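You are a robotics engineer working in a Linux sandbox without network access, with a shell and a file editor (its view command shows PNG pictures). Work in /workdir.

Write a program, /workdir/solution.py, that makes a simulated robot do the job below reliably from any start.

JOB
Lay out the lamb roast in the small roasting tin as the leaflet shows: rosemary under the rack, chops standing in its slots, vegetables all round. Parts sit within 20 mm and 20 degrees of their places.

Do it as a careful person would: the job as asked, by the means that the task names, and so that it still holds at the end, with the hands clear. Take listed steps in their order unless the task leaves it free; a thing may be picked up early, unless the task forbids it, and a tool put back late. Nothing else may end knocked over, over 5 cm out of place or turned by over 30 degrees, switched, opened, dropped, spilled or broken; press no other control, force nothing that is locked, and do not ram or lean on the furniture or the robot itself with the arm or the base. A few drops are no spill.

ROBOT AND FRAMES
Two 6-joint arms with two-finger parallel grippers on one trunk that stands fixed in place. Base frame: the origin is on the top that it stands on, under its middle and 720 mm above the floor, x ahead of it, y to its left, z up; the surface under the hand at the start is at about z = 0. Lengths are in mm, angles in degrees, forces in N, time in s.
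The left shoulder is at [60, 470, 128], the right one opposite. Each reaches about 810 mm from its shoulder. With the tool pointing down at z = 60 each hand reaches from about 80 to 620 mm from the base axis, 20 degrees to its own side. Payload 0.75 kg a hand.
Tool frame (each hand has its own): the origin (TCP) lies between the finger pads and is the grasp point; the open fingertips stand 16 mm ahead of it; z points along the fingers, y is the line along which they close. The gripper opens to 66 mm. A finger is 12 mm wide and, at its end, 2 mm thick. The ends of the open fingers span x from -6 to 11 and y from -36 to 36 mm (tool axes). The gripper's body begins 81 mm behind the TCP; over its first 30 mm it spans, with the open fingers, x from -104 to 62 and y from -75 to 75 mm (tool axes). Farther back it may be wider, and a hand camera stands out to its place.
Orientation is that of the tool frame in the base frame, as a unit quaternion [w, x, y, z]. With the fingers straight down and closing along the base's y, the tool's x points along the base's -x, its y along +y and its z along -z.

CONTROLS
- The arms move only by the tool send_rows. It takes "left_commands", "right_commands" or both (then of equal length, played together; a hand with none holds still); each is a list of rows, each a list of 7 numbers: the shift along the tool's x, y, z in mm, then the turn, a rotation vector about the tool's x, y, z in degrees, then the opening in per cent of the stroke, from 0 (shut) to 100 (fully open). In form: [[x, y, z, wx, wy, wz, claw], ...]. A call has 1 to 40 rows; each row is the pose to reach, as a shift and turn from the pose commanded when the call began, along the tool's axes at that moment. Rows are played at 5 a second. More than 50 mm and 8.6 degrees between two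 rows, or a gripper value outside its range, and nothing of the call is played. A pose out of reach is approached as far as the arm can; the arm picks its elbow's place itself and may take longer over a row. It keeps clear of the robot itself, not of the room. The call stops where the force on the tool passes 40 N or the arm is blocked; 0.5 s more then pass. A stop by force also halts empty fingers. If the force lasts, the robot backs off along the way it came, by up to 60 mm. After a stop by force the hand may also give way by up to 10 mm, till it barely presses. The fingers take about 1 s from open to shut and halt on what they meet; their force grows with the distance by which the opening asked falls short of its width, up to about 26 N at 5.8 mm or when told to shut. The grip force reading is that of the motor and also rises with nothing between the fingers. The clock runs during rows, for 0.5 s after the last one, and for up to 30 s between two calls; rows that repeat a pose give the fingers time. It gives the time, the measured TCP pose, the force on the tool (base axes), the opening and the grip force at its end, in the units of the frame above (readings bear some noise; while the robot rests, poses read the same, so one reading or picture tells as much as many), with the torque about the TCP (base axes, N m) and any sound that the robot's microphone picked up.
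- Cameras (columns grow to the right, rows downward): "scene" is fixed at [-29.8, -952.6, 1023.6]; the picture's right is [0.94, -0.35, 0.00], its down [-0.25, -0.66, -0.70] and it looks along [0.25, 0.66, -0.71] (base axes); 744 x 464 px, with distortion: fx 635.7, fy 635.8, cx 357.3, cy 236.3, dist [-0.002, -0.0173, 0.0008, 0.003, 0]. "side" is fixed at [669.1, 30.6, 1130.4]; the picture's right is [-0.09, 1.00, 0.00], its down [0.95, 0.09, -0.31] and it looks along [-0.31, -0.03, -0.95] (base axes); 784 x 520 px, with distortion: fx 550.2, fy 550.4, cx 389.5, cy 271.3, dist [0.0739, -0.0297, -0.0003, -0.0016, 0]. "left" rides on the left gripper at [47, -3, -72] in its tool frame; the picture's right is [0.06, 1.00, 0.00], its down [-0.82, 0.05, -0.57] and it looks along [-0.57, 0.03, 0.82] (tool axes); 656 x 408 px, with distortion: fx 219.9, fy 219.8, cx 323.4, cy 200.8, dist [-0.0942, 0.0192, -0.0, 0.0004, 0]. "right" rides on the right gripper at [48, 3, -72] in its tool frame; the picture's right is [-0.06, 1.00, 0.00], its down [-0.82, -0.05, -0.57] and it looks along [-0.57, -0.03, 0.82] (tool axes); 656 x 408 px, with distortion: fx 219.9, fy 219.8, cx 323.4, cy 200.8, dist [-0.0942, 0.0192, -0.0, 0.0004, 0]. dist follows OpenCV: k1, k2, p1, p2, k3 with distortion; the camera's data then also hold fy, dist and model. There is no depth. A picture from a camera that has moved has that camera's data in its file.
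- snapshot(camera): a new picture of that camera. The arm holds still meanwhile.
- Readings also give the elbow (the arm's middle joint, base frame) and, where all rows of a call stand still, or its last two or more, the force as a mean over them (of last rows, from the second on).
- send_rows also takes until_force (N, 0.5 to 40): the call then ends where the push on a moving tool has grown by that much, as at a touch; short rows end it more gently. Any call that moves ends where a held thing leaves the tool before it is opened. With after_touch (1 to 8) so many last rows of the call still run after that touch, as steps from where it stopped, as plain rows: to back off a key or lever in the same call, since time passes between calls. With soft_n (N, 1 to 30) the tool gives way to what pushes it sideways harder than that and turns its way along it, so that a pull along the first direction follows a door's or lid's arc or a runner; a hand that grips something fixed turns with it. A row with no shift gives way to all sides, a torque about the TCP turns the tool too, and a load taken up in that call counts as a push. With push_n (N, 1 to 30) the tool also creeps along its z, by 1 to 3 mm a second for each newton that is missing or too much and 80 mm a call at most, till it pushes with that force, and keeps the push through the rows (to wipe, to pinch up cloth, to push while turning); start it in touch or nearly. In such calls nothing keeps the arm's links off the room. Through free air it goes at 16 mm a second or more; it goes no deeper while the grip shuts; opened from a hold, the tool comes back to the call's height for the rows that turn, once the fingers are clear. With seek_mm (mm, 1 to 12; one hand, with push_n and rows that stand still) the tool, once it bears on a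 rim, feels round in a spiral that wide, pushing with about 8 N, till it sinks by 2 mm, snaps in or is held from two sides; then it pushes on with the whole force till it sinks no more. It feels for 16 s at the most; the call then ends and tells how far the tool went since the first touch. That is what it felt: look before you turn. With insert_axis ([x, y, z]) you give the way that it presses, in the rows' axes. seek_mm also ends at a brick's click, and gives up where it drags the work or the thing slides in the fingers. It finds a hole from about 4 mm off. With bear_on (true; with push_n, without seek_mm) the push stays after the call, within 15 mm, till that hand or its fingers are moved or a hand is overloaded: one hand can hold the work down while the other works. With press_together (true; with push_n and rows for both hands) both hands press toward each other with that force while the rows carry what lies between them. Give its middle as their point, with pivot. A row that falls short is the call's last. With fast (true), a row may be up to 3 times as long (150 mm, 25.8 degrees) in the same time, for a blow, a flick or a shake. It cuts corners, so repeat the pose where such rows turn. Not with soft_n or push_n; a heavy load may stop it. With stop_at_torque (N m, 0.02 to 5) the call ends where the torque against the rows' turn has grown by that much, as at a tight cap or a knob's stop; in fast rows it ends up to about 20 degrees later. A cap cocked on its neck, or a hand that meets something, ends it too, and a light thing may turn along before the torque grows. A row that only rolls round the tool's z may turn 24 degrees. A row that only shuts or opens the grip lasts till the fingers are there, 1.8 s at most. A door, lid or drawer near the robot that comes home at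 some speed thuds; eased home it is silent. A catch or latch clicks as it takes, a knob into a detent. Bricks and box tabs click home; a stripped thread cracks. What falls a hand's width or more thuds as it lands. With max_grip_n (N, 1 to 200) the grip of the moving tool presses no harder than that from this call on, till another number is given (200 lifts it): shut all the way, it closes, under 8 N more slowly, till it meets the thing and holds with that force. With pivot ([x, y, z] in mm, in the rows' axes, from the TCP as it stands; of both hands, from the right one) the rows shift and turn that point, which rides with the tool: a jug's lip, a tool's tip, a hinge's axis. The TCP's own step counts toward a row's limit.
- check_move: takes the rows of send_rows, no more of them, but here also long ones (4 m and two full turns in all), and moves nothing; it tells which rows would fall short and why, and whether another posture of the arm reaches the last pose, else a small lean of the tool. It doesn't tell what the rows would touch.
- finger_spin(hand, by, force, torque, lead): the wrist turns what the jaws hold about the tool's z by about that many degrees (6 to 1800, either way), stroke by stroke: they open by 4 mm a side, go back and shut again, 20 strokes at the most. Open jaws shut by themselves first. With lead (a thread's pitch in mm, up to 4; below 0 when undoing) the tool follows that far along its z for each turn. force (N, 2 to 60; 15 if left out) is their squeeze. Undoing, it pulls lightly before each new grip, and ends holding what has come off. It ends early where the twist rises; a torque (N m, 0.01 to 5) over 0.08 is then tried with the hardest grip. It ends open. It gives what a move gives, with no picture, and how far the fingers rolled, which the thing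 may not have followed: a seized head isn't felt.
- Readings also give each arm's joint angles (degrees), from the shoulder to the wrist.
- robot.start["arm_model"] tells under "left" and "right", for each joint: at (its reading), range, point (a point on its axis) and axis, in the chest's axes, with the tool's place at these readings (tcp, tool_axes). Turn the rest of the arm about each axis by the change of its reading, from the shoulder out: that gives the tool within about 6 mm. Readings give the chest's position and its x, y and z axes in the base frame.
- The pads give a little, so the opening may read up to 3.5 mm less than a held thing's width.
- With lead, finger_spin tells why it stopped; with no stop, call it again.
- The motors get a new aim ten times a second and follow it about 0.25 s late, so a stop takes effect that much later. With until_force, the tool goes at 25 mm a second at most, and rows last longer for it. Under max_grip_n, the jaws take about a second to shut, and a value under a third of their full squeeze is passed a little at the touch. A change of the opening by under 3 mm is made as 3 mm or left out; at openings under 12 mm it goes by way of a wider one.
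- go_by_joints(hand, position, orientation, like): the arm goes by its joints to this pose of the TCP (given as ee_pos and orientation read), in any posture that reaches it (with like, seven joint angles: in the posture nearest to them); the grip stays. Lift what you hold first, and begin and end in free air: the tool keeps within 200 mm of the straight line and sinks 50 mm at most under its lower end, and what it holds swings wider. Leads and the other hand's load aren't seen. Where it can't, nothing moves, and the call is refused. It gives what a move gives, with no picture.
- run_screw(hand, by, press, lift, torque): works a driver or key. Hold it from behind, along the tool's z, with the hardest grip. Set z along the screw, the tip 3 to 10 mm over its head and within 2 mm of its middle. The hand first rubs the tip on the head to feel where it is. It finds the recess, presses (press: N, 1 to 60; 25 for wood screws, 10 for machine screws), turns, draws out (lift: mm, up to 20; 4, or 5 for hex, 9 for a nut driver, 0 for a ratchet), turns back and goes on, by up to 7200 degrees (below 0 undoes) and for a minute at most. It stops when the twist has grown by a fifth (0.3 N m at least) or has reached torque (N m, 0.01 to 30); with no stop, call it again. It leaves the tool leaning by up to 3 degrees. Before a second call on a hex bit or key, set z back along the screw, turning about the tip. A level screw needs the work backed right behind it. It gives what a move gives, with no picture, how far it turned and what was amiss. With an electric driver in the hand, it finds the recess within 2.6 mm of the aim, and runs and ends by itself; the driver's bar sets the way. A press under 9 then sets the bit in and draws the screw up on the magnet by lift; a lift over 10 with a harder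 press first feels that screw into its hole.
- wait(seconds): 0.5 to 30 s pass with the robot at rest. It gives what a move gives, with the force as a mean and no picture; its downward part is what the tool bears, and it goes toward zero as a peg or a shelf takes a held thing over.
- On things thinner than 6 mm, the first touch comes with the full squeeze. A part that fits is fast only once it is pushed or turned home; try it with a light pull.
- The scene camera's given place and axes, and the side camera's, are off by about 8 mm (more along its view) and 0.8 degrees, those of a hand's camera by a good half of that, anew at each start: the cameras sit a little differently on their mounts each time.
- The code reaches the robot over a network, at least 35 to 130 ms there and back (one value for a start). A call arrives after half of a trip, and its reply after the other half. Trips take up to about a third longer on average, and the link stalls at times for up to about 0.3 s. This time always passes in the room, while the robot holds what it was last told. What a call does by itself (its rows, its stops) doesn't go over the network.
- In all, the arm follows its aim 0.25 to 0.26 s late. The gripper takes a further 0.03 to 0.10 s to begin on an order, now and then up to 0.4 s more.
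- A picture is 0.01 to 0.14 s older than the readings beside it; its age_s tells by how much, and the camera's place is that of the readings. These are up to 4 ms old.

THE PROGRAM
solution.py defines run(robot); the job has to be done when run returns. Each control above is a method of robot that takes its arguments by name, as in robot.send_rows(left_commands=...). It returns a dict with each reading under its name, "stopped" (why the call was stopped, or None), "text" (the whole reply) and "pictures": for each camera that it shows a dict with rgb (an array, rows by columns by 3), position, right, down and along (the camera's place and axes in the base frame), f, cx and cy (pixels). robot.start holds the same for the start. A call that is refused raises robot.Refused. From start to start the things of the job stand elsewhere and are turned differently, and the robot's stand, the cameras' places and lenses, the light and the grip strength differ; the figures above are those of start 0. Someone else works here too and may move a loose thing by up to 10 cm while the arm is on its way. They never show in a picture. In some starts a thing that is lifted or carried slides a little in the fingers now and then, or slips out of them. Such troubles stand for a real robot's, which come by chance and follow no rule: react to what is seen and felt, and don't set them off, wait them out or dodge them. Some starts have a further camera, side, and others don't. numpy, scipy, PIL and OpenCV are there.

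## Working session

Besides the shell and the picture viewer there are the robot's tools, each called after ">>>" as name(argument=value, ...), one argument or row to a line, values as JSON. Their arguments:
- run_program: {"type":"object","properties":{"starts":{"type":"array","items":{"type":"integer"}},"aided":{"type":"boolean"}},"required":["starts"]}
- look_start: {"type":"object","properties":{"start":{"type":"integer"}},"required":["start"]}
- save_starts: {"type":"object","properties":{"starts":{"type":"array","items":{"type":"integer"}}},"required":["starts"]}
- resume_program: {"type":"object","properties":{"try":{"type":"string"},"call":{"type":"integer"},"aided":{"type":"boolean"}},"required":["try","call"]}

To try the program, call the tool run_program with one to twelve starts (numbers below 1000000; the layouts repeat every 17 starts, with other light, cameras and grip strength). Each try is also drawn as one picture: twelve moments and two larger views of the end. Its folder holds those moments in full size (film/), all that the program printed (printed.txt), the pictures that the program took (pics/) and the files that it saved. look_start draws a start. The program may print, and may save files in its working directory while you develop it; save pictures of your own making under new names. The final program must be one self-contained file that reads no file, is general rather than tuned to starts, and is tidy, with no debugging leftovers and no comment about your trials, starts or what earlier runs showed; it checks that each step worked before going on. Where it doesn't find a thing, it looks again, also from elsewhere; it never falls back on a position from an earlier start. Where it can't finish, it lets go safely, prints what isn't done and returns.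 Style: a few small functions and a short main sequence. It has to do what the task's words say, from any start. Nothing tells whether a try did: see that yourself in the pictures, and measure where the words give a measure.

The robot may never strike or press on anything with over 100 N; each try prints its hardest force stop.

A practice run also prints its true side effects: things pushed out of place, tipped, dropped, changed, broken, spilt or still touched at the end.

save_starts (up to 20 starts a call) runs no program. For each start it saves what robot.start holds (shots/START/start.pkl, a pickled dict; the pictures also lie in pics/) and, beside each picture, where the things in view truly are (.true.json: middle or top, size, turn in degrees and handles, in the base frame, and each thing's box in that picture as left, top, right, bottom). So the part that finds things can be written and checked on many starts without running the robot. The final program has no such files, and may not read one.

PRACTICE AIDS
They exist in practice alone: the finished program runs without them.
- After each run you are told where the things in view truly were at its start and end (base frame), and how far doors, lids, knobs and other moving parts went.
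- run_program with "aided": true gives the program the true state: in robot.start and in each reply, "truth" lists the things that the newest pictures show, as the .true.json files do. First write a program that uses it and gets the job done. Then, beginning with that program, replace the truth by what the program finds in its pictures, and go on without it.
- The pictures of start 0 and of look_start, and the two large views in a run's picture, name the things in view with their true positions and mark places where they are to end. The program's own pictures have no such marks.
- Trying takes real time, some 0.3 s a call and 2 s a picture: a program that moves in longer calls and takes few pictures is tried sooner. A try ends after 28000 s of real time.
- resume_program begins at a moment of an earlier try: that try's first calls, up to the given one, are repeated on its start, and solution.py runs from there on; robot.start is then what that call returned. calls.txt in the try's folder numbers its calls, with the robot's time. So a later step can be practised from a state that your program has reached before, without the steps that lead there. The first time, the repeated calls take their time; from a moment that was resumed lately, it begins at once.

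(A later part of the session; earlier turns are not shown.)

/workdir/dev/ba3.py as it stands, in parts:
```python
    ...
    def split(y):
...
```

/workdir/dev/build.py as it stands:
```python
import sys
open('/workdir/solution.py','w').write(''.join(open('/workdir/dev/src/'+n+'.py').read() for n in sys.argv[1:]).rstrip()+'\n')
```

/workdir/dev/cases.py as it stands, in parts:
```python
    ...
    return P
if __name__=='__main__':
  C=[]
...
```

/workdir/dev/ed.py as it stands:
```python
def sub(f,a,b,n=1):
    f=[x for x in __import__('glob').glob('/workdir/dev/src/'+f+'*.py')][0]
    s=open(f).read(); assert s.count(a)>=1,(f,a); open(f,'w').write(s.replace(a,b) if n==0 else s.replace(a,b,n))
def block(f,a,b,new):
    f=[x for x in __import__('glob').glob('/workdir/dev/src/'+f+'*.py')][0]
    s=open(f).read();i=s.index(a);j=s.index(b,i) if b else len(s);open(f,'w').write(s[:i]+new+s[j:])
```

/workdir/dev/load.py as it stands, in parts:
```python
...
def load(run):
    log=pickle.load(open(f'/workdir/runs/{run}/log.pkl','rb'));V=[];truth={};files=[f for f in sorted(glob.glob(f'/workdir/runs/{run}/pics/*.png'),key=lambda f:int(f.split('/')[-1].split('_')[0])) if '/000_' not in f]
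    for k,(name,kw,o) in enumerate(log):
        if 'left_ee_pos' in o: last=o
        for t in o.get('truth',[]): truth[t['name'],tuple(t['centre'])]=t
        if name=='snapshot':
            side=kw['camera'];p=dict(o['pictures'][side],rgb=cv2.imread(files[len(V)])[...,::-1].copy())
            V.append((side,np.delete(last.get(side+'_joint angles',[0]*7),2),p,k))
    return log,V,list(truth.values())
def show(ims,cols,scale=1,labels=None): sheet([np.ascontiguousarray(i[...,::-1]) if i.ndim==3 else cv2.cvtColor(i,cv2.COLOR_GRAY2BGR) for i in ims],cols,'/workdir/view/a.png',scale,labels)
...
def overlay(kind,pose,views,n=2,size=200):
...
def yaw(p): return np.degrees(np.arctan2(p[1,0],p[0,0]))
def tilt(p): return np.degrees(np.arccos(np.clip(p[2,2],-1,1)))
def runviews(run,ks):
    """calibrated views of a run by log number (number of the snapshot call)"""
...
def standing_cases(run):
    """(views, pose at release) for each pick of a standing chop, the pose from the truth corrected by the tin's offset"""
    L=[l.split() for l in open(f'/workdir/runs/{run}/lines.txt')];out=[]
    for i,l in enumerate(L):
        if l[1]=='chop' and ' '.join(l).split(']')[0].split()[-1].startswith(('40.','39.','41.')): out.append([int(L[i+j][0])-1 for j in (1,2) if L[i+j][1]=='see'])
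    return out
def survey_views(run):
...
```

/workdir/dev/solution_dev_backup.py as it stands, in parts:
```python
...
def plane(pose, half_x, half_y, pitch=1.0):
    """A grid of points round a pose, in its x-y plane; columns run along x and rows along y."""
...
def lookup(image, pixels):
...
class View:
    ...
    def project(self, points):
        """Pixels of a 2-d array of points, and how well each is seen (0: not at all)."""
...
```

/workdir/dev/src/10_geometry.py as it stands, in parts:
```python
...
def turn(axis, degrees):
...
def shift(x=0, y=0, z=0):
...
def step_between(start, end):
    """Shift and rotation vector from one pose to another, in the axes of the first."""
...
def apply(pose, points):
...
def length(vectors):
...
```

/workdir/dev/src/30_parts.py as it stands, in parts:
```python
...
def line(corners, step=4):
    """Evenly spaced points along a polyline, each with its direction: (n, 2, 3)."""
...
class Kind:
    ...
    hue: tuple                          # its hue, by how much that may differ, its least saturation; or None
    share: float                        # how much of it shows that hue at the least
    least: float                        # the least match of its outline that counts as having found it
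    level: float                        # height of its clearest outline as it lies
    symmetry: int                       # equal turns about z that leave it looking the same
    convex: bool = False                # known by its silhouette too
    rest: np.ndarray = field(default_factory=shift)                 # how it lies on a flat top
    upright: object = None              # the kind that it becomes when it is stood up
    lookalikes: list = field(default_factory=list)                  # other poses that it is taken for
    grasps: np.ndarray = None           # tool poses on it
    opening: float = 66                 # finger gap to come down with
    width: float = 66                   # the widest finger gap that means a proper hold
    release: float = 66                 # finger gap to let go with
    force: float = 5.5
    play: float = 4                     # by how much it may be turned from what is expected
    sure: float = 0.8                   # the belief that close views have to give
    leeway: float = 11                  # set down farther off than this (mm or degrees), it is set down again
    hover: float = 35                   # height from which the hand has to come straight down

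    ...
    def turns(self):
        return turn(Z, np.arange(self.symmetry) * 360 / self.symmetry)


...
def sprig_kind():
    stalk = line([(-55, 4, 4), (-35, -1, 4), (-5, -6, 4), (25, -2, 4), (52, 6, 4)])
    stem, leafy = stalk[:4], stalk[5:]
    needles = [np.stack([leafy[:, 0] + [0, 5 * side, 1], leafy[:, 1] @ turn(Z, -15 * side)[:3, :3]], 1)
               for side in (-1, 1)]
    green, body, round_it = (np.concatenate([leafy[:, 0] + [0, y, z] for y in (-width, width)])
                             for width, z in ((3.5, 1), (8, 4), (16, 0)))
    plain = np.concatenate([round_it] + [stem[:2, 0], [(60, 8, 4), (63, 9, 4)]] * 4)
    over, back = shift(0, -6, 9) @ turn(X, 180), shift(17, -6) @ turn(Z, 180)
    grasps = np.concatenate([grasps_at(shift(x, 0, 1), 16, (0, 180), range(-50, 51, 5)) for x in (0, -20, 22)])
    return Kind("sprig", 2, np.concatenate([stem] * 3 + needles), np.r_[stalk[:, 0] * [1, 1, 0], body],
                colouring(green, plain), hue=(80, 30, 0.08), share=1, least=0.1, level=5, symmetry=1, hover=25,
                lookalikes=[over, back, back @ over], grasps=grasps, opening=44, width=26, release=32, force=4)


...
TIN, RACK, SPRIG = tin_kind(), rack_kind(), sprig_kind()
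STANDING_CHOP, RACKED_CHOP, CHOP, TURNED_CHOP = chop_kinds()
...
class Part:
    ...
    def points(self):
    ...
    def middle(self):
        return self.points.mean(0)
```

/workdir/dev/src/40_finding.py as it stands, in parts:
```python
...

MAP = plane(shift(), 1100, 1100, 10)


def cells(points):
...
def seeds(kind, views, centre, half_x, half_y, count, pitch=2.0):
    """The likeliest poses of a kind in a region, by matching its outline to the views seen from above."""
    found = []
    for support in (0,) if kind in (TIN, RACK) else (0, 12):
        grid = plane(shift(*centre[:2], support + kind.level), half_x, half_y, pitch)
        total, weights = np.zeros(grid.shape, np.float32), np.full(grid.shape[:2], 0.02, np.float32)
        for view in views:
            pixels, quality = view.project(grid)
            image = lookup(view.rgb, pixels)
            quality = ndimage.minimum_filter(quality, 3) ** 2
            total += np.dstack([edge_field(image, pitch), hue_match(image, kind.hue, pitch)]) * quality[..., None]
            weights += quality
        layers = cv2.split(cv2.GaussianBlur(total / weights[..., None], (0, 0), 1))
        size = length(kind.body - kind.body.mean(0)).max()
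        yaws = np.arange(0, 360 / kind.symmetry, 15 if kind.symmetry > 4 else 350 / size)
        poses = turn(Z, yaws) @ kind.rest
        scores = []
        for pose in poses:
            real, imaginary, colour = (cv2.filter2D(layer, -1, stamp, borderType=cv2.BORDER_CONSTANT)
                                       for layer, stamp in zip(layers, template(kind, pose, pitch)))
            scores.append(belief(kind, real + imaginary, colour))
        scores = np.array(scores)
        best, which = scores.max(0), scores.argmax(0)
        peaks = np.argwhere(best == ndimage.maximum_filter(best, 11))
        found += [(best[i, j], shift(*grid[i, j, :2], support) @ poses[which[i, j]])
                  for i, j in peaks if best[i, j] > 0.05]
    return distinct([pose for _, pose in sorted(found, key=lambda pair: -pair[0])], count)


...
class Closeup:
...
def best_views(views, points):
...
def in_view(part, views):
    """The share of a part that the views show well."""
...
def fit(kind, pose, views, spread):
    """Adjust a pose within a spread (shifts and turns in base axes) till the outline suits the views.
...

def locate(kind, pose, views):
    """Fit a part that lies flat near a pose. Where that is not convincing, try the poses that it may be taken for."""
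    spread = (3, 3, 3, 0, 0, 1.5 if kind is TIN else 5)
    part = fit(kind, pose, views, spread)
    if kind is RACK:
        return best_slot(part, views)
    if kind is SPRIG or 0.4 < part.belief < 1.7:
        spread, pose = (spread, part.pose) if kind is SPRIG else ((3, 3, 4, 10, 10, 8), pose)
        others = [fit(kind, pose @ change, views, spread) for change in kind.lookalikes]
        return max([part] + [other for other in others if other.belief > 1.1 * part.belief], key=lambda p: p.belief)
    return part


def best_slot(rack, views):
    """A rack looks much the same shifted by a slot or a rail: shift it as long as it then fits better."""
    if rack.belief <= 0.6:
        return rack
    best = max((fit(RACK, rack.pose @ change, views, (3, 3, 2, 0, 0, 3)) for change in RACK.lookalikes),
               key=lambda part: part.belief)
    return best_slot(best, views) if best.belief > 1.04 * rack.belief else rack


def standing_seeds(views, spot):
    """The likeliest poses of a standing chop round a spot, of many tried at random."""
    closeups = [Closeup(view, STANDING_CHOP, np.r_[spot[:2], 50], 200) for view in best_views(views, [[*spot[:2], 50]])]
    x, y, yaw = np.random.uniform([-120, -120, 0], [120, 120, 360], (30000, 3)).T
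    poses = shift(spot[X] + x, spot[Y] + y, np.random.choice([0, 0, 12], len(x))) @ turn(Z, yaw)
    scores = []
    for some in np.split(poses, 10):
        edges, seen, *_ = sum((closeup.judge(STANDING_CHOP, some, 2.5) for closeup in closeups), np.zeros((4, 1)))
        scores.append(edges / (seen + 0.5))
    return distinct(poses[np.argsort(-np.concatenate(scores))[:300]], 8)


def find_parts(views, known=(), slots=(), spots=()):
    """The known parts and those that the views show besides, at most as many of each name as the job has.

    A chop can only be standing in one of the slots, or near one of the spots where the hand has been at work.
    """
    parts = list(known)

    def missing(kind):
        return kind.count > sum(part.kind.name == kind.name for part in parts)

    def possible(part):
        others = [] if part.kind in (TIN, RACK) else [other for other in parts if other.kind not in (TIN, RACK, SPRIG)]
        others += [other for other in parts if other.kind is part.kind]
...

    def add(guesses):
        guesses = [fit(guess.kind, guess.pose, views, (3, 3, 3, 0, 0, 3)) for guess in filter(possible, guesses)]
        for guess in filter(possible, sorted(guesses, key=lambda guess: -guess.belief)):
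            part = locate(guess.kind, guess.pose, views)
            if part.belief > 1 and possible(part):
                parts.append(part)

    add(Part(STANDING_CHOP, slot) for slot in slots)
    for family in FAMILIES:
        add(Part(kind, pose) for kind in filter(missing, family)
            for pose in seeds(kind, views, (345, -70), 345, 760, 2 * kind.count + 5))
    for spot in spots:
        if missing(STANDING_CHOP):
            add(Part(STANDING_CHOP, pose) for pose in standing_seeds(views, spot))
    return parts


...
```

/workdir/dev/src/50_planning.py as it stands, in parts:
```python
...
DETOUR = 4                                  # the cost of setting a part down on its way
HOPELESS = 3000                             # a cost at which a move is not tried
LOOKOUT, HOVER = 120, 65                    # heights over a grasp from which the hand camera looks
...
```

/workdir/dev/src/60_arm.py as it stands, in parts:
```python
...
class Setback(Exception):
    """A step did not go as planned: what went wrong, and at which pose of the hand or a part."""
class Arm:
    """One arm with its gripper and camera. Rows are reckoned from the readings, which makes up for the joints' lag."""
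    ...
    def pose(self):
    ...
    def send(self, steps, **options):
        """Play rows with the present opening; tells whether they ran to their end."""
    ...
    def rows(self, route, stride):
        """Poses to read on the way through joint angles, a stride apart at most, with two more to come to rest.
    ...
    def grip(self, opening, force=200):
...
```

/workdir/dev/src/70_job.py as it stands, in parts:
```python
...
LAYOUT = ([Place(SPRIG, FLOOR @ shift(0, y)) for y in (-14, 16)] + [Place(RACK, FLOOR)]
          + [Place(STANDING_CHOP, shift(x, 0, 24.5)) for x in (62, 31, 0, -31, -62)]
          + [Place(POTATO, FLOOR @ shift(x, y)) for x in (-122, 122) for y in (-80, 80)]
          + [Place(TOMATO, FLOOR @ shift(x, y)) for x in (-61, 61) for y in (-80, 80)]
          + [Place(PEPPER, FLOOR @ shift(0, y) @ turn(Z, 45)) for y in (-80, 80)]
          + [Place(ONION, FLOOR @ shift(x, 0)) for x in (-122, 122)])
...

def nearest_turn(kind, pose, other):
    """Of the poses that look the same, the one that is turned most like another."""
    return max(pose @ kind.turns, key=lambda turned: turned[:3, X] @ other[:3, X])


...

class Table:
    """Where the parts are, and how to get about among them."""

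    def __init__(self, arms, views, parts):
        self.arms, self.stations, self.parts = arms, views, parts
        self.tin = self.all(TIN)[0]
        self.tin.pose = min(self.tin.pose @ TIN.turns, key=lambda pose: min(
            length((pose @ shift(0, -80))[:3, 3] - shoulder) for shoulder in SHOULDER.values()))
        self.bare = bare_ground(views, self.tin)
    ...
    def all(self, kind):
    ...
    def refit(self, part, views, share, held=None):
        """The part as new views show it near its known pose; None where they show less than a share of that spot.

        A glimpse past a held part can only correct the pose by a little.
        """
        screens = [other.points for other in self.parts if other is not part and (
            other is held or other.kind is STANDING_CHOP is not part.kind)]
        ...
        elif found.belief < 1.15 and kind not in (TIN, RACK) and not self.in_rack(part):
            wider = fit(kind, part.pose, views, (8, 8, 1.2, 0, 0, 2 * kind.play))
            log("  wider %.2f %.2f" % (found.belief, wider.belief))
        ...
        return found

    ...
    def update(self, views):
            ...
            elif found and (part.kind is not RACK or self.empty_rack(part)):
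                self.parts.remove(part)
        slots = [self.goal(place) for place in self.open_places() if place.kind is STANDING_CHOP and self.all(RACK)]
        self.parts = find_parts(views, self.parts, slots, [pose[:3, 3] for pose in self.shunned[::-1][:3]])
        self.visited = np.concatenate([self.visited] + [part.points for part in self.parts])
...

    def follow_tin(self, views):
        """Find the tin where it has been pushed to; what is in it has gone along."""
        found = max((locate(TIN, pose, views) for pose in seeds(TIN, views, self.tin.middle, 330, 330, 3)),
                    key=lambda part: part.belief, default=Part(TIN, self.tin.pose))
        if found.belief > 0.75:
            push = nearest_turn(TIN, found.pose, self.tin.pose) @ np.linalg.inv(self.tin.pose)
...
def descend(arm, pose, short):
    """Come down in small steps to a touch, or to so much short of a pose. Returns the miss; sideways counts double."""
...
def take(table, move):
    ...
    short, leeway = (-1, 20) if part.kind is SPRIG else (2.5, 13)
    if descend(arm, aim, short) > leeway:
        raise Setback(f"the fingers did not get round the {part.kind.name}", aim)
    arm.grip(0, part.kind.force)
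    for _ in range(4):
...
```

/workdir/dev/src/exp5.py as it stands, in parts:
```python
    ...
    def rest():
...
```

```bash
cd /workdir/dev; cat > t_slots.py <<'E'
from load import *
def rounds(run):
    log=pickle.load(open(f'/workdir/runs/{run}/log.pkl','rb'));snaps=[k for k,l in enumerate(log) if l[0]=='snapshot']
    ends=[int(l.split()[0]) for l in open(f'/workdir/runs/{run}/lines.txt') if ' known ' in l]
    sets=[[k for k in snaps if k<e][-6:] for e in ends];V,log,S=runviews(run,sum(sets,[]))
    return [(e,[V[k] for k in s]) for e,s in zip(ends,sets)],S
def truths(views,name):
    T=[]
    for v in views[::-1]:
        for t in v.truth:
            if name in t['name'] and all(length(np.subtract(t['centre'],u['centre']))>12 for u in T): T.append(t)
    return T
if __name__=='__main__':
  out=[]
  for run in sys.argv[1:]:
    R,S=rounds(run);tin=[p for n,p,b in S['last'] if n=='tin'][0];rack=[p for n,p,b in S['last'] if n=='rack']
    if not rack or length(rack[0][:2,3]-tin[:2,3])>30: continue
    rack=nearest_turn(RACK,rack[0],tin)
    for e,views in R:
        if not [t for t in truths(views,'rack') if length(t['centre'][:2]-rack[:2,3])<15]: continue
        C=truths(views,'chop');line=[]
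        for x in (62,31,0,-31,-62):
            slot=rack@shift(x,0,24.5)
            if in_view(Part(STANDING_CHOP,slot),views)<.6: line.append('  -  ');continue
            full=any(length(t['centre'][:2]-slot[:2,3])<15 and t['centre'][2]>70 for t in C)
            g=fit(STANDING_CHOP,slot,views,(3,3,3,0,0,3));p=locate(STANDING_CHOP,g.pose,views);d=step_between(slot,p.pose)
            r=fit(STANDING_CHOP,slot,views,(2,4,1,0,0,3))
            line.append('%s%.1f/%.1f(%.0f,%.0f,%.0f,t%.0f)'%('F' if full else 'e',p.belief,r.belief,*d[:3],tilt(p.pose)))
        print(run[-3:],e,*line,flush=True)
E
(timeout 560 python t_slots.py 023_start103 022_start100 022_start101 022_start102 022_start106 > /tmp/a.txt &  timeout 560 python t_slots.py 023_start105 022_start109 022_start110 022_start112 022_start115 > /tmp/b.txt; wait); cat /tmp/a.txt /tmp/b.txt
```

```text
103 227 e1.1/0.6(-12,1,-1,t0) e0.9/0.6(-1,5,12,t0) e1.0/1.0(5,0,-0,t0) e0.8/0.7(8,-2,3,t0) e0.4/0.3(2,-4,-0,t0)
103 352 e0.9/0.7(-1,1,1,t0) F1.4/1.4(0,-3,6,t0) e1.0/1.0(5,-2,2,t0) e1.3/1.0(7,-3,-2,t0) e0.9/0.9(-2,-2,-6,t0)
103 369 e1.2/0.8(-9,3,-4,t0) F1.5/1.5(-1,-1,8,t0) e0.8/0.6(-8,4,4,t0) e1.1/0.6(5,-12,-0,t0) e0.5/0.4(-1,-9,2,t0)
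103 403 e0.8/0.7(-9,-7,-1,t0) F1.5/1.5(-1,-1,1,t0) e1.1/0.9(3,12,-1,t0) e1.1/0.8(-4,1,6,t0) e1.4/1.2(5,-8,-2,t0)
103 608   -     -     -     -     -  
103 731 e1.1/1.0(-8,-6,-7,t0) F1.7/1.7(-1,-6,-3,t0) F1.5/1.5(-4,-1,-6,t0) F1.5/1.4(-1,-1,-7,t0) e0.6/0.4(2,4,-4,t0)
103 778   -     -     -     -     -  
103 827 e1.1/0.7(-8,-9,-10,t0) F1.7/1.5(0,-2,-11,t0) F1.6/1.5(-3,-3,-4,t0) F1.5/1.5(-2,0,-8,t0) e0.8/0.8(-9,-5,-6,t0)
103 924 e1.2/1.2(4,6,-2,t0) F1.7/1.5(-3,-0,-9,t0) F1.6/1.5(-3,-4,-9,t0) F1.4/1.3(-2,-2,-9,t0) e0.5/0.6(-7,-1,-6,t0)
103 1029   -     -     -     -     -  
103 1180 e0.7/0.8(-1,5,-5,t0) F1.4/1.4(-1,-6,-2,t0) F1.6/1.5(-3,-4,-7,t0) F1.5/1.4(-1,-1,-5,t0) F1.3/1.3(-1,-5,-5,t0)
103 1246   -     -     -     -     -  
103 1319 e1.4/0.8(-10,-8,1,t0) F1.7/1.6(-2,-1,8,t0) F1.7/1.6(-3,2,11,t0) F1.5/1.5(-1,3,-4,t0) F1.3/1.3(-3,-3,-5,t0)
100 976 F1.4/1.4(3,5,-2,t0) F1.3/1.3(2,-6,-1,t0) F1.3/1.3(1,-1,-1,t0) F1.2/1.1(-1,2,-5,t0) F1.4/1.4(0,-5,-3,t0)
101 1028 F2.0/2.0(-0,-0,0,t0) F1.0/1.6(3,3,-4,t0) F1.4/1.4(-2,-1,4,t0) F1.4/1.4(-1,-1,3,t0) F1.8/1.9(-3,-1,-2,t0)
102 1047 F1.6/1.5(4,-5,-7,t0) F1.5/1.6(2,-5,-4,t0) F1.7/1.7(1,-11,-3,t0) F1.7/1.7(1,-3,-3,t0) F2.1/2.1(4,-10,-3,t0)
106 987 F1.2/1.2(-0,-1,-0,t0) F1.6/1.5(-2,-4,2,t0) F1.4/1.4(-3,-5,-0,t0) F1.6/1.5(-4,-5,2,t0) F1.4/1.4(-5,-7,-1,t0)
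105 286 e0.8/0.8(3,0,-3,t0) e1.5/0.9(1,5,15,t0) e2.4/2.2(5,6,-4,t0)   -     -  
105 385 F1.8/1.7(-4,0,8,t0) e0.8/0.8(-1,2,4,t0)   -     -     -  
105 414 F1.7/1.6(-4,-2,7,t0) e1.2/0.3(9,1,4,t0) e1.1/0.9(4,9,5,t0) e0.9/1.5(4,0,-8,t0) e2.1/1.9(8,2,-1,t0)
105 475 F1.6/1.5(-4,-3,7,t0) e0.6/0.5(2,-1,7,t0) e0.8/0.7(-0,1,9,t0) e1.3/1.3(6,3,0,t0)   -  
105 564 F1.8/1.8(-3,-4,1,t0) e0.6/0.4(-9,0,-0,t0) e0.5/0.5(1,-2,0,t0) e0.6/1.0(4,-4,-4,t0) e0.6/1.2(4,1,-8,t0)
105 590 F1.6/1.6(-3,-2,6,t0) e1.3/0.4(9,5,-4,t0)   -     -     -  
105 746 F1.8/1.8(-3,-3,5,t0) F1.8/1.7(-1,2,6,t0) F1.5/1.6(-2,3,-4,t0) e1.9/2.1(7,4,-3,t0)   -  
105 778 F1.8/1.8(-3,-5,0,t0) F1.1/1.8(-2,-6,-5,t0) F1.7/1.7(-2,2,-4,t0) e0.6/1.0(6,-7,-3,t0) e1.3/1.0(5,3,-7,t0)
105 802 F1.7/1.7(-4,-2,6,t0) F1.8/1.8(-2,2,7,t0) F1.0/1.7(-1,4,-5,t0) e0.8/1.8(5,3,-7,t0)   -  
105 826 F1.5/1.5(-3,-3,3,t0) F1.5/1.6(-2,8,3,t0)   -     -     -  
105 851 F1.7/1.6(-4,-3,4,t0) F2.0/2.0(-3,-1,5,t0) F1.6/1.6(-2,2,-1,t0) e1.3/1.3(5,4,-3,t0) e2.2/1.8(8,3,3,t0)
105 869 F1.6/1.6(-3,-5,1,t0) F1.7/1.7(-2,-4,0,t0) F1.9/1.9(-3,1,1,t0) e0.6/1.1(6,-6,-7,t0) e0.6/0.9(3,8,-15,t0)
105 898 F2.8/2.7(-2,0,3,t0)   -     -     -     -  
109 1031 F1.3/1.2(0,0,-5,t0) F1.4/1.3(0,-3,-5,t0) F1.3/1.3(-1,-4,-3,t0) F1.3/1.3(-1,-3,-3,t0) F1.4/1.3(-4,-5,-5,t0)
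110 947 F1.5/1.3(4,1,-5,t0) F1.4/1.4(3,6,-2,t0) F1.6/1.6(2,-3,-3,t0) F1.7/1.7(0,-3,-3,t0) F1.8/1.7(0,-1,-5,t0)
112 952 F1.6/1.6(2,-0,0,t0) F1.4/1.4(3,-1,-2,t0) F1.4/1.4(1,1,-5,t0) F1.5/1.5(-3,3,-3,t0) F1.4/1.4(-2,-2,1,t0)
115 1021 F1.7/1.6(-1,1,-7,t0) F1.5/1.4(-6,1,-1,t0) F1.7/1.6(-5,-1,-4,t0) F1.4/1.4(-6,-2,-4,t0) F1.2/1.2(-3,1,1,t0)
```

```bash
cd /workdir/dev; cat > t_flesh.py <<'E'
from t_slots import *
CORE=np.array([(0,y,z) for y,z in((-18,36),(-8,36),(2,36),(12,34),(-16,45),(-6,45),(2,44),(-15,54),(-9,54),(-16,62))],float)
def flesh(pose,views):
    out=[]
    for v in best_views(views,apply(pose,CORE)):
        px,q=v.project(apply(pose,CORE)[None]);c=lookup(v.rgb,px)[0].astype(float);ok=q[0]>0
        if ok.sum()<7: continue
        warm=((c[:,0]>1.08*c[:,2])&(c[:,0]>c[:,1]*.99))|(c.min(1)>.85*255*v.white)
        out.append(warm[ok].mean())
    return out
for run in sys.argv[1:]:
    R,S=rounds(run);tin=[p for n,p,b in S['last'] if n=='tin'][0];rack=[p for n,p,b in S['last'] if n=='rack']
    if not rack or length(rack[0][:2,3]-tin[:2,3])>30: continue
    rack=nearest_turn(RACK,rack[0],tin)
    for e,views in R:
        for v in views: v.white=S['gains'][v.side].min()
        if not [t for t in truths(views,'rack') if length(t['centre'][:2]-rack[:2,3])<15]: continue
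        C=truths(views,'chop');line=[]
        for x in (62,31,0,-31,-62):
            slot=rack@shift(x,0,24.5)
            if in_view(Part(STANDING_CHOP,slot),views)<.6: continue
            full=any(length(t['centre'][:2]-slot[:2,3])<15 and t['centre'][2]>70 for t in C)
            f=flesh(slot,views);line.append('%s%.1f/%.1f'%('F' if full else 'e',min(f or [9]),np.mean(f or [9])))
        if line: print(run[-3:],e,*line,flush=True)
E
python t_flesh.py 023_start103 023_start105 023_start107 $(ls ../runs | grep -E "^02?(22|19)_")
```

```text
103 227 e0.2/0.2 e0.1/0.2 e0.0/0.1 e0.0/0.2 e0.0/0.3
103 352 e0.2/0.2 F1.0/1.0 e0.5/0.5 e0.0/0.2 e0.0/0.2
103 369 e0.3/0.4 F1.0/1.0 e0.1/0.4 e0.1/0.3 e0.0/0.2
103 403 e1.0/1.0 F1.0/1.0 e0.6/0.6 e0.6/0.6 e0.2/0.2
103 731 e0.4/0.7 F1.0/1.0 F1.0/1.0 F1.0/1.0 e0.4/0.5
103 827 e0.3/0.6 F1.0/1.0 F1.0/1.0 F1.0/1.0 e0.0/0.4
103 924 e0.3/0.7 F1.0/1.0 F1.0/1.0 F1.0/1.0 e0.4/0.7
103 1180 e0.5/0.7 F1.0/1.0 F1.0/1.0 F1.0/1.0 F1.0/1.0
103 1319 e0.6/0.8 F1.0/1.0 F1.0/1.0 F1.0/1.0 F1.0/1.0
105 286 e0.0/0.0 e0.0/0.0 e0.4/0.4
105 385 F1.0/1.0 e0.2/0.2
105 414 F1.0/1.0 e0.2/0.2 e0.3/0.3 e0.2/0.2 e0.0/0.1
105 475 F1.0/1.0 e0.3/0.3 e0.3/0.3 e0.2/0.2
105 564 F1.0/1.0 e0.2/0.5 e0.3/0.3 e0.1/0.2 e0.0/0.1
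105 590 F1.0/1.0 e0.3/0.3
105 746 F1.0/1.0 F1.0/1.0 F1.0/1.0 e0.0/0.0
105 778 F1.0/1.0 F1.0/1.0 F1.0/1.0 e0.0/0.2 e0.0/0.0
105 802 F1.0/1.0 F1.0/1.0 F1.0/1.0 e0.0/0.0
105 826 F1.0/1.0 F1.0/1.0
105 851 F1.0/1.0 F1.0/1.0 F1.0/1.0 e0.2/0.2 e0.3/0.3
105 869 F1.0/1.0 F1.0/1.0 F1.0/1.0 e0.1/0.2 e0.0/0.1
105 898 F1.0/1.0
107 222 e0.2/0.3 e0.3/0.4 e0.4/0.6 e0.4/0.6 e0.1/0.5
107 354 F1.0/1.0 e0.7/0.7 e0.7/0.8 e0.7/0.8 e0.0/0.5
107 609 e0.9/0.9
107 816 F1.0/1.0 F1.0/1.0 F1.0/1.0
t87 923 F1.0/1.0 F1.0/1.0 F1.0/1.0 F1.0/1.0 F1.0/1.0
t88 588 F1.0/1.0 F1.0/1.0 F1.0/1.0 F1.0/1.0 e0.0/0.1
t88 1004 F1.0/1.0 F1.0/1.0 F1.0/1.0 F1.0/1.0 F1.0/1.0
t90 974 F1.0/1.0 F1.0/1.0
t90 1000 F1.0/1.0 F1.0/1.0 F1.0/1.0 F1.0/1.0
t90 1016 F1.0/1.0 F0.9/0.9 F1.0/1.0 F1.0/1.0
t90 1058 F0.9/1.0 F1.0/1.0 F1.0/1.0 F1.0/1.0 F1.0/1.0
t94 327 F1.0/1.0 e0.1/0.5 e0.2/0.4 e0.5/0.6 e0.2/0.3
t94 664 F1.0/1.0 F1.0/1.0 F1.0/1.0 F1.0/1.0 F1.0/1.0
t94 1218 F1.0/1.0 F1.0/1.0 F1.0/1.0 F1.0/1.0 F1.0/1.0
t97 976 F1.0/1.0 F1.0/1.0 F1.0/1.0 F1.0/1.0 F1.0/1.0
100 976 F0.9/1.0 F0.9/1.0 F0.9/1.0 F1.0/1.0 F1.0/1.0
101 1028 F1.0/1.0 F1.0/1.0 F1.0/1.0 F1.0/1.0 F1.0/1.0
102 1047 F1.0/1.0 F1.0/1.0 F1.0/1.0 F1.0/1.0 F1.0/1.0
106 987 F0.1/0.8 F0.4/0.8 F0.9/1.0 F1.0/1.0 F1.0/1.0
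109 1031 F1.0/1.0 F1.0/1.0 F1.0/1.0 F1.0/1.0 F1.0/1.0
110 947 F1.0/1.0 F1.0/1.0 F1.0/1.0 F1.0/1.0 F1.0/1.0
112 952 F1.0/1.0 F1.0/1.0 F1.0/1.0 F1.0/1.0 F1.0/1.0
115 1021 F1.0/1.0 F1.0/1.0 F1.0/1.0 F1.0/1.0 F1.0/1.0
```

```bash
cd /workdir/dev; python - <<'E'
from load import *
V,log,S=survey_views('023_start105')
for n,p,b in S['first']:
    if n=='chop': print(p[:3,3],p[2,:3],b)
ims=[]
for p in seeds(CHOP,V,(310,240),60,70,3):
    print('seed',p[:3,3],yaw(p@np.linalg.inv(CHOP.rest)))
    for dz in(0,12,-12):
        g=fit(CHOP,shift(z=dz)@p,V,(3,3,3,0,0,3));l=locate(CHOP,g.pose,V);print(dz,g.belief,g.pose[:3,3],l.belief,l.pose[:3,3],l.pose[2,:3]);ims+=overlay(CHOP,l.pose,V,3,260)
show(ims[:6],6)
E
```

```text
[322.22 329.63  21.94] [-1.  0.  0.] 1.6385058905291363
[235.3  327.03  22.64] [-1.  0.  0.] 1.545245468543486
[411.66 328.69  21.21] [-1.  0.  0.] 1.5467889025377695
[233.56 291.88  22.75] [-1.  0.  0.] 1.4398888239774688
[310.41 294.77  17.73] [-0.98  0.18 -0.12] 1.1798597644102515
seed [308.81 295.6   11.  ] -96.74676243845089
0 1.071359317350314 [305.77 295.77   5.38] 1.1798597644102515 [310.41 294.77  17.73] [-0.98  0.18 -0.12]
12 1.1425236551943931 [307.13 291.54  22.18] 1.425478463819714 [313.41 291.61  21.95] [-1.  0.  0.]
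-12 1.0604777693614038 [305.13 295.52   3.65] 1.1781423276895933 [310.31 294.78  17.77] [-0.98  0.17 -0.12]
seed [282.05 258.61  23.  ] 37.607605365935584
0 0.5273747755196818 [281.86 255.93  21.55] 0.5269076165033952 [281.88 255.76  21.28] [-1.  0.  0.]
12 0.5157520795506256 [282.05 255.87  23.18] 0.5284755879327657 [281.89 255.73  21.56] [-1.  0.  0.]
-12 0.5124612092068562 [281.34 256.27  19.35] 0.5275693469023269 [281.76 255.75  20.98] [-1.  0.  0.]
seed [316.85 247.63  23.  ] 126.9256681100326
0 0.5435121891072245 [316.16 248.03  21.44] 0.6764698326056025 [313.58 241.56  25.55] [-0.89 -0.43 -0.14]
12 0.5296244315373954 [316.21 247.64  22.73] 0.6770563351449 [313.58 241.48  25.79] [-0.89 -0.43 -0.14]
-12 0.4856825154718041 [314.87 246.47  18.85] 0.6668691840910487 [316.48 244.64  24.99] [-0.95 -0.3  -0.09]
```

View /workdir/view/a.png

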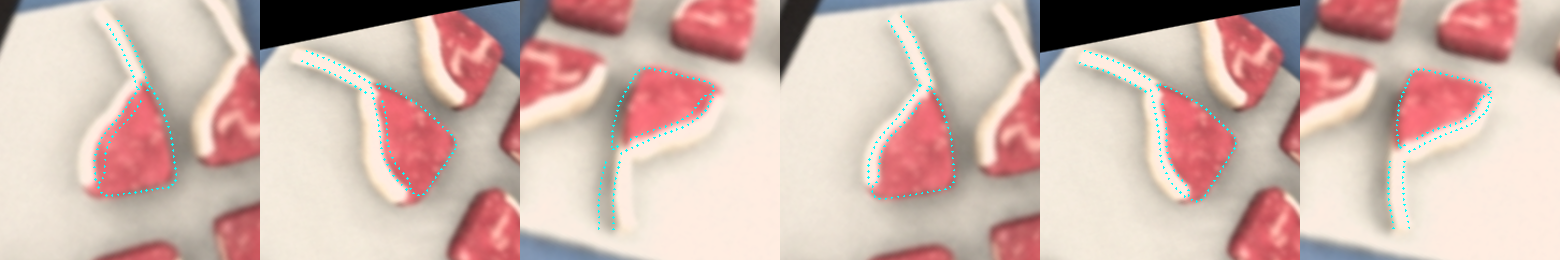

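```bash
cd /workdir/dev; python - <<'E'
from ed import *
sub('30','''    lookalikes: list = field(default_factory=list)                  # other poses that it is taken for
''','''    lookalikes: list = field(default_factory=list)                  # other poses that it is taken for
    flips: list = field(default_factory=list)                       # other ways up that do as well
''')
sub('30','''        return turn(Z, np.arange(self.symmetry) * 360 / self.symmetry)
''','''        return np.array([*turn(Z, np.arange(self.symmetry) * 360 / self.symmetry), *self.flips])
''')
sub('30','''                lookalikes=[over, back, back @ over], grasps=grasps, opening=44, width=26, release=32, force=4)''',
'''                lookalikes=[over, back, back @ over], flips=[over],
                grasps=grasps, opening=44, width=26, release=32, force=4)''')
block('70','def nearest_turn(','class Table','')
sub('30','''        return self.points.mean(0)
''','''        return self.points.mean(0)


def nearest_turn(kind, pose, other):
    """Of the poses that look the same, the one that is turned most like another."""
    return max(pose @ kind.turns, key=lambda turned: (turned * other)[:3, :3].sum())


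def lies_over(part, base):
    local, size = apply(np.linalg.inv(base.pose), part.middle[None])[0], base.kind.body.max(0)
    return part is not base and np.all(np.abs(local[:2]) < size[:2])
''')
sub('40','''MAP = plane(shift(), 1100, 1100, 10)
''','''MAP = plane(shift(), 1100, 1100, 10)
SUPPORTS = 0, 12                # heights of the table and of the boards on it
''')
sub('40','(0,) if kind in (TIN, RACK) else (0, 12):','SUPPORTS[:1] if kind in (TIN, RACK) else SUPPORTS:')
sub('40','np.random.choice([0, 0, 12], len(x))','np.random.choice(SUPPORTS, len(x), p=(0.7, 0.3))')
block('40','def locate(','def best_slot(','''def likeliest(parts):
    return max(parts, key=lambda part: part.belief)


def locate(kind, pose, views):
    """Fit a part that lies flat near a pose. If that is not convincing, try the poses that it may be taken for."""
    part = fit(kind, pose, views, (3, 3, 3, 0, 0, 1.5 if kind is TIN else 5))
    if kind is RACK:
        return best_slot(part, views)
    if kind is SPRIG:
        others = [fit(kind, part.pose @ change, views, (3, 3, 3, 0, 0, 5)) for change in kind.lookalikes]
    elif kind.lookalikes and 0.4 < part.belief < 1.7:
        levels = [shift(z=support + kind.rest[Z, 3] - pose[Z, 3]) @ pose for support in SUPPORTS]
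        part = likeliest([part] + [fit(kind, level, views, (6, 6, 2, 0, 0, 5)) for level in levels])
        others = [fit(kind, pose @ change, views, (3, 3, 4, 10, 10, 8)) for change in kind.lookalikes]
    else:
        return part
    return likeliest([part] + [other for other in others if other.belief > 1.1 * part.belief])


''')
sub('40','''    best = max((fit(RACK, rack.pose @ change, views, (3, 3, 2, 0, 0, 3)) for change in RACK.lookalikes),
               key=lambda part: part.belief)
''','''    best = likeliest(fit(RACK, rack.pose @ change, views, (3, 3, 2, 0, 0, 3)) for change in RACK.lookalikes)
''')
sub('40','''    A chop can only be standing in one of the slots, or near one of the spots where the hand has been at work.
''','''    A chop can only be standing at the spots where something went wrong: in a slot right there, or nearby on the table.
''')
sub('40','''    add(Part(STANDING_CHOP, slot) for slot in slots)
''','''    add(Part(STANDING_CHOP, slot) for slot in slots if any(length((slot[:3, 3] - spot)[:2]) < 20 for spot in spots))
''')
sub('40','''    for spot in spots:
        if missing(STANDING_CHOP):
            add(Part(STANDING_CHOP, pose) for pose in standing_seeds(views, spot))
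''','''    racks = [part for part in parts if part.kind is RACK]
    for spot in spots[::-1][:3]:
        if missing(STANDING_CHOP):
            guesses = [Part(STANDING_CHOP, pose) for pose in standing_seeds(views, spot)]
            add(guess for guess in guesses if not any(lies_over(guess, rack) for rack in racks))
''')
sub('70','''                self.parts.remove(part)
        slots''','''                self.parts.remove(part)
                self.shunned.append(shift(*part.middle))
        slots''')
sub('70','[pose[:3, 3] for pose in self.shunned[::-1][:3]]','[pose[:3, 3] for pose in self.shunned]')
sub('70','''        found = max((locate(TIN, pose, views) for pose in seeds(TIN, views, self.tin.middle, 330, 330, 3)),
                    key=lambda part: part.belief, default=Part(TIN, self.tin.pose))
''','''        guesses = [self.tin.pose] + seeds(TIN, views, self.tin.middle, 330, 330, 3)
        found = likeliest(locate(TIN, pose, views) for pose in guesses)
''')
sub('70','''            wider = fit(kind, part.pose, views, (8, 8, 1.2, 0, 0, 2 * kind.play))''','''            wider = fit(kind, part.pose, views, (8, 8, 1.2 if len(views) == 1 else 4, 0, 0, 2 * kind.play))''')
sub('70','''    if descend(arm, aim, short) > leeway:
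''','''    if descend(arm, aim, short) > leeway:
        table.parts.remove(part)
''')
sub('50','HOPELESS = 3000 ','HOPELESS = 500  ')
E
cat t_find.py; awk 'length>120 && $0 !~ /^ *log\(/ {print FILENAME": "FNR": "length}' src/[0-9]*.py
```

```text
exec(open('load.py').read())
for st in map(int,sys.argv[1:]):
    views,truth,P=calibrated(st);t=time.time()
    parts=find_parts(views);old=pickle.load(open(f'parts{st}.pkl','rb'))
    d=[min([length((p.pose-o)[:3,3]) for n,o,b in old if n==p.kind.name]) for p in parts]
    print(st,len(parts),'%.0fs'%(time.time()-t),' '.join('%s%.0f'%(p.kind.name[:2],10*p.belief)+('(%.0f)'%e if e>2 else '') for p,e in zip(parts,d)),'minview %.2f'%min(in_view(p,views) for p in parts),flush=True)
```

```bash
cd /workdir/dev; cat > t_find2.py <<'E'
from load import *
for run in sys.argv[1:]:
    V,log,S=survey_views(run);t=time.time();parts=find_parts(V);old=S['first']
    d=[min([length((p.pose-o)[:3,3]) for n,o,b in old if n==p.kind.name]) for p in parts]
    print(run[-3:],len(parts),'%.0fs'%(time.time()-t),' '.join('%s%.0f'%(p.kind.name[:2],10*p.belief)+('(%.0f)'%e if e>2 else '')+('T%.0f'%tilt(p.pose) if p.kind.convex and tilt(p.pose)>3 else '') for p,e in zip(parts,d)),flush=True)
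E
(timeout 570 python t_find2.py 023_start105 023_start103 023_start104 022_start100 022_start101 022_start102 > /tmp/a.txt &  timeout 570 python t_find2.py 023_start107 022_start106 022_start109 022_start110 022_start112 022_start115 > /tmp/b.txt; wait); cat /tmp/a.txt /tmp/b.txt
```

```text
105 21 99s ti13 ch16 ch15 ch15 ch14 ch14(7) to17 on16 to17 on17 to16 pe16 pe15 to14 po14 po15T19 po13 po15T26 sp34 sp33 ra14
103 21 120s ti14 ch17 ch16 ch16 ch16 ch15 to17 on17 to16 pe16 on16 pe16 to15 to15 po14 po14 po14 po14 sp37 sp30 ra19
104 21 105s ti14 ch18 ch18 ch18 ch18 ch16 to17 on17 to16 on16 pe16 pe15 to15 po14 po14 to14 po14 po14 sp33 sp31 ra17
100 21 104s ti14 ch15 ch14 ch14 ch14 ch12 to17 to16 to15 on15 pe15 on15 pe14 to13 po13 po13 po12 po15T22 sp27 sp23 ra18
101 21 93s ti14 ch17 ch17 ch17 ch16 ch16 to17 to17 to17 to16 on16 on15 pe15 po14 po14 po14 po13 pe14T21 sp34 sp29 ra16
107 21 97s ti14 ch18 ch17 ch17 ch16 ch15 to17 to16 to16 on16 pe15 to15 on14 pe14 po14 po14 po13 po15T20 sp44 sp31 ra14
106 21 112s ti15 ch16 ch16 ch15 ch14 ch14 to16 to16 pe15 on15 on15 po14 po14 po13 po13 to11 pe14T15 to15T47 sp33 sp30 ra16
109 21 108s ti14 ch17 ch17 ch16 ch16 ch15 on17 to17 to17 on16 to16 to15 pe14 po14 po14 po12 po14T25 pe14T27 sp32 sp31 ra16
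110 21 103s ti15 ch17 ch16 ch16 ch16 ch15 to18 to17 on16 pe16 to16 to16 pe16 on15 po14 po14 po14 po14 sp32 sp30 ra19
112 21 94s ti15 ch18 ch18 ch16 ch16 ch17 to17 to16 to16 to16 pe16 pe15 po14 po14 po14 po13 on16T19 on15T22 sp35 sp35 ra18
```

```bash
cd /workdir/dev; cat > src/faults.py <<'E'


import random as _random
_take, _rise, _swing, _lay_out, _F = take, rise, Arm.swing, lay_out, dict(when=None, n=0)
_rng = _random.Random()
def lay_out(table):
    del LAYOUT[8:]; _lay_out(table)
def take(table, move):
    _F["when"] = None; out = _take(table, move)
    if _F["n"] < 4 and _rng.random() < 0.4:
        _F["when"], _F["name"] = _rng.choice(["lift", "carry"]), "standing" if move.part.kind is STANDING_CHOP else move.part.kind.name
    return out
def _drop(arm):
    _F["n"] += 1; when, _F["when"] = _F["when"], None
    log("DROP", _F["name"], when, arm.pose[:3, 3]); arm.opening = min(66, arm.gap + 6); arm.send(np.zeros((2, 6))); arm.grip(0); arm.holds = False
    raise Setback("drop " + _F["name"] + " " + when, arm.pose)
def rise(arm, height):
    _rise(arm, height)
    if _F["when"] == "lift" and arm.holds: _drop(arm)
    if _F["when"] == "carry": _F["armed"] = True
def swing(arm, *route, stride=40):
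    if _F["when"] == "carry" and arm.holds and stride == 40:
        poses = arm.rows(route, stride); n = min(40, max(1, int(_rng.uniform(0.1, 0.75) * len(poses))))
        arm.send(step_between(poses[0], poses[1:n + 1])); _drop(arm)
    _swing(arm, *route, stride=stride)
Arm.swing = swing
E
python build.py 10_geometry 20_views 30_parts 40_finding 50_planning 60_arm 70_job debug faults; mkdir -p bak/src_024; cp src/*.py bak/src_024
```

```text
(no output)
```

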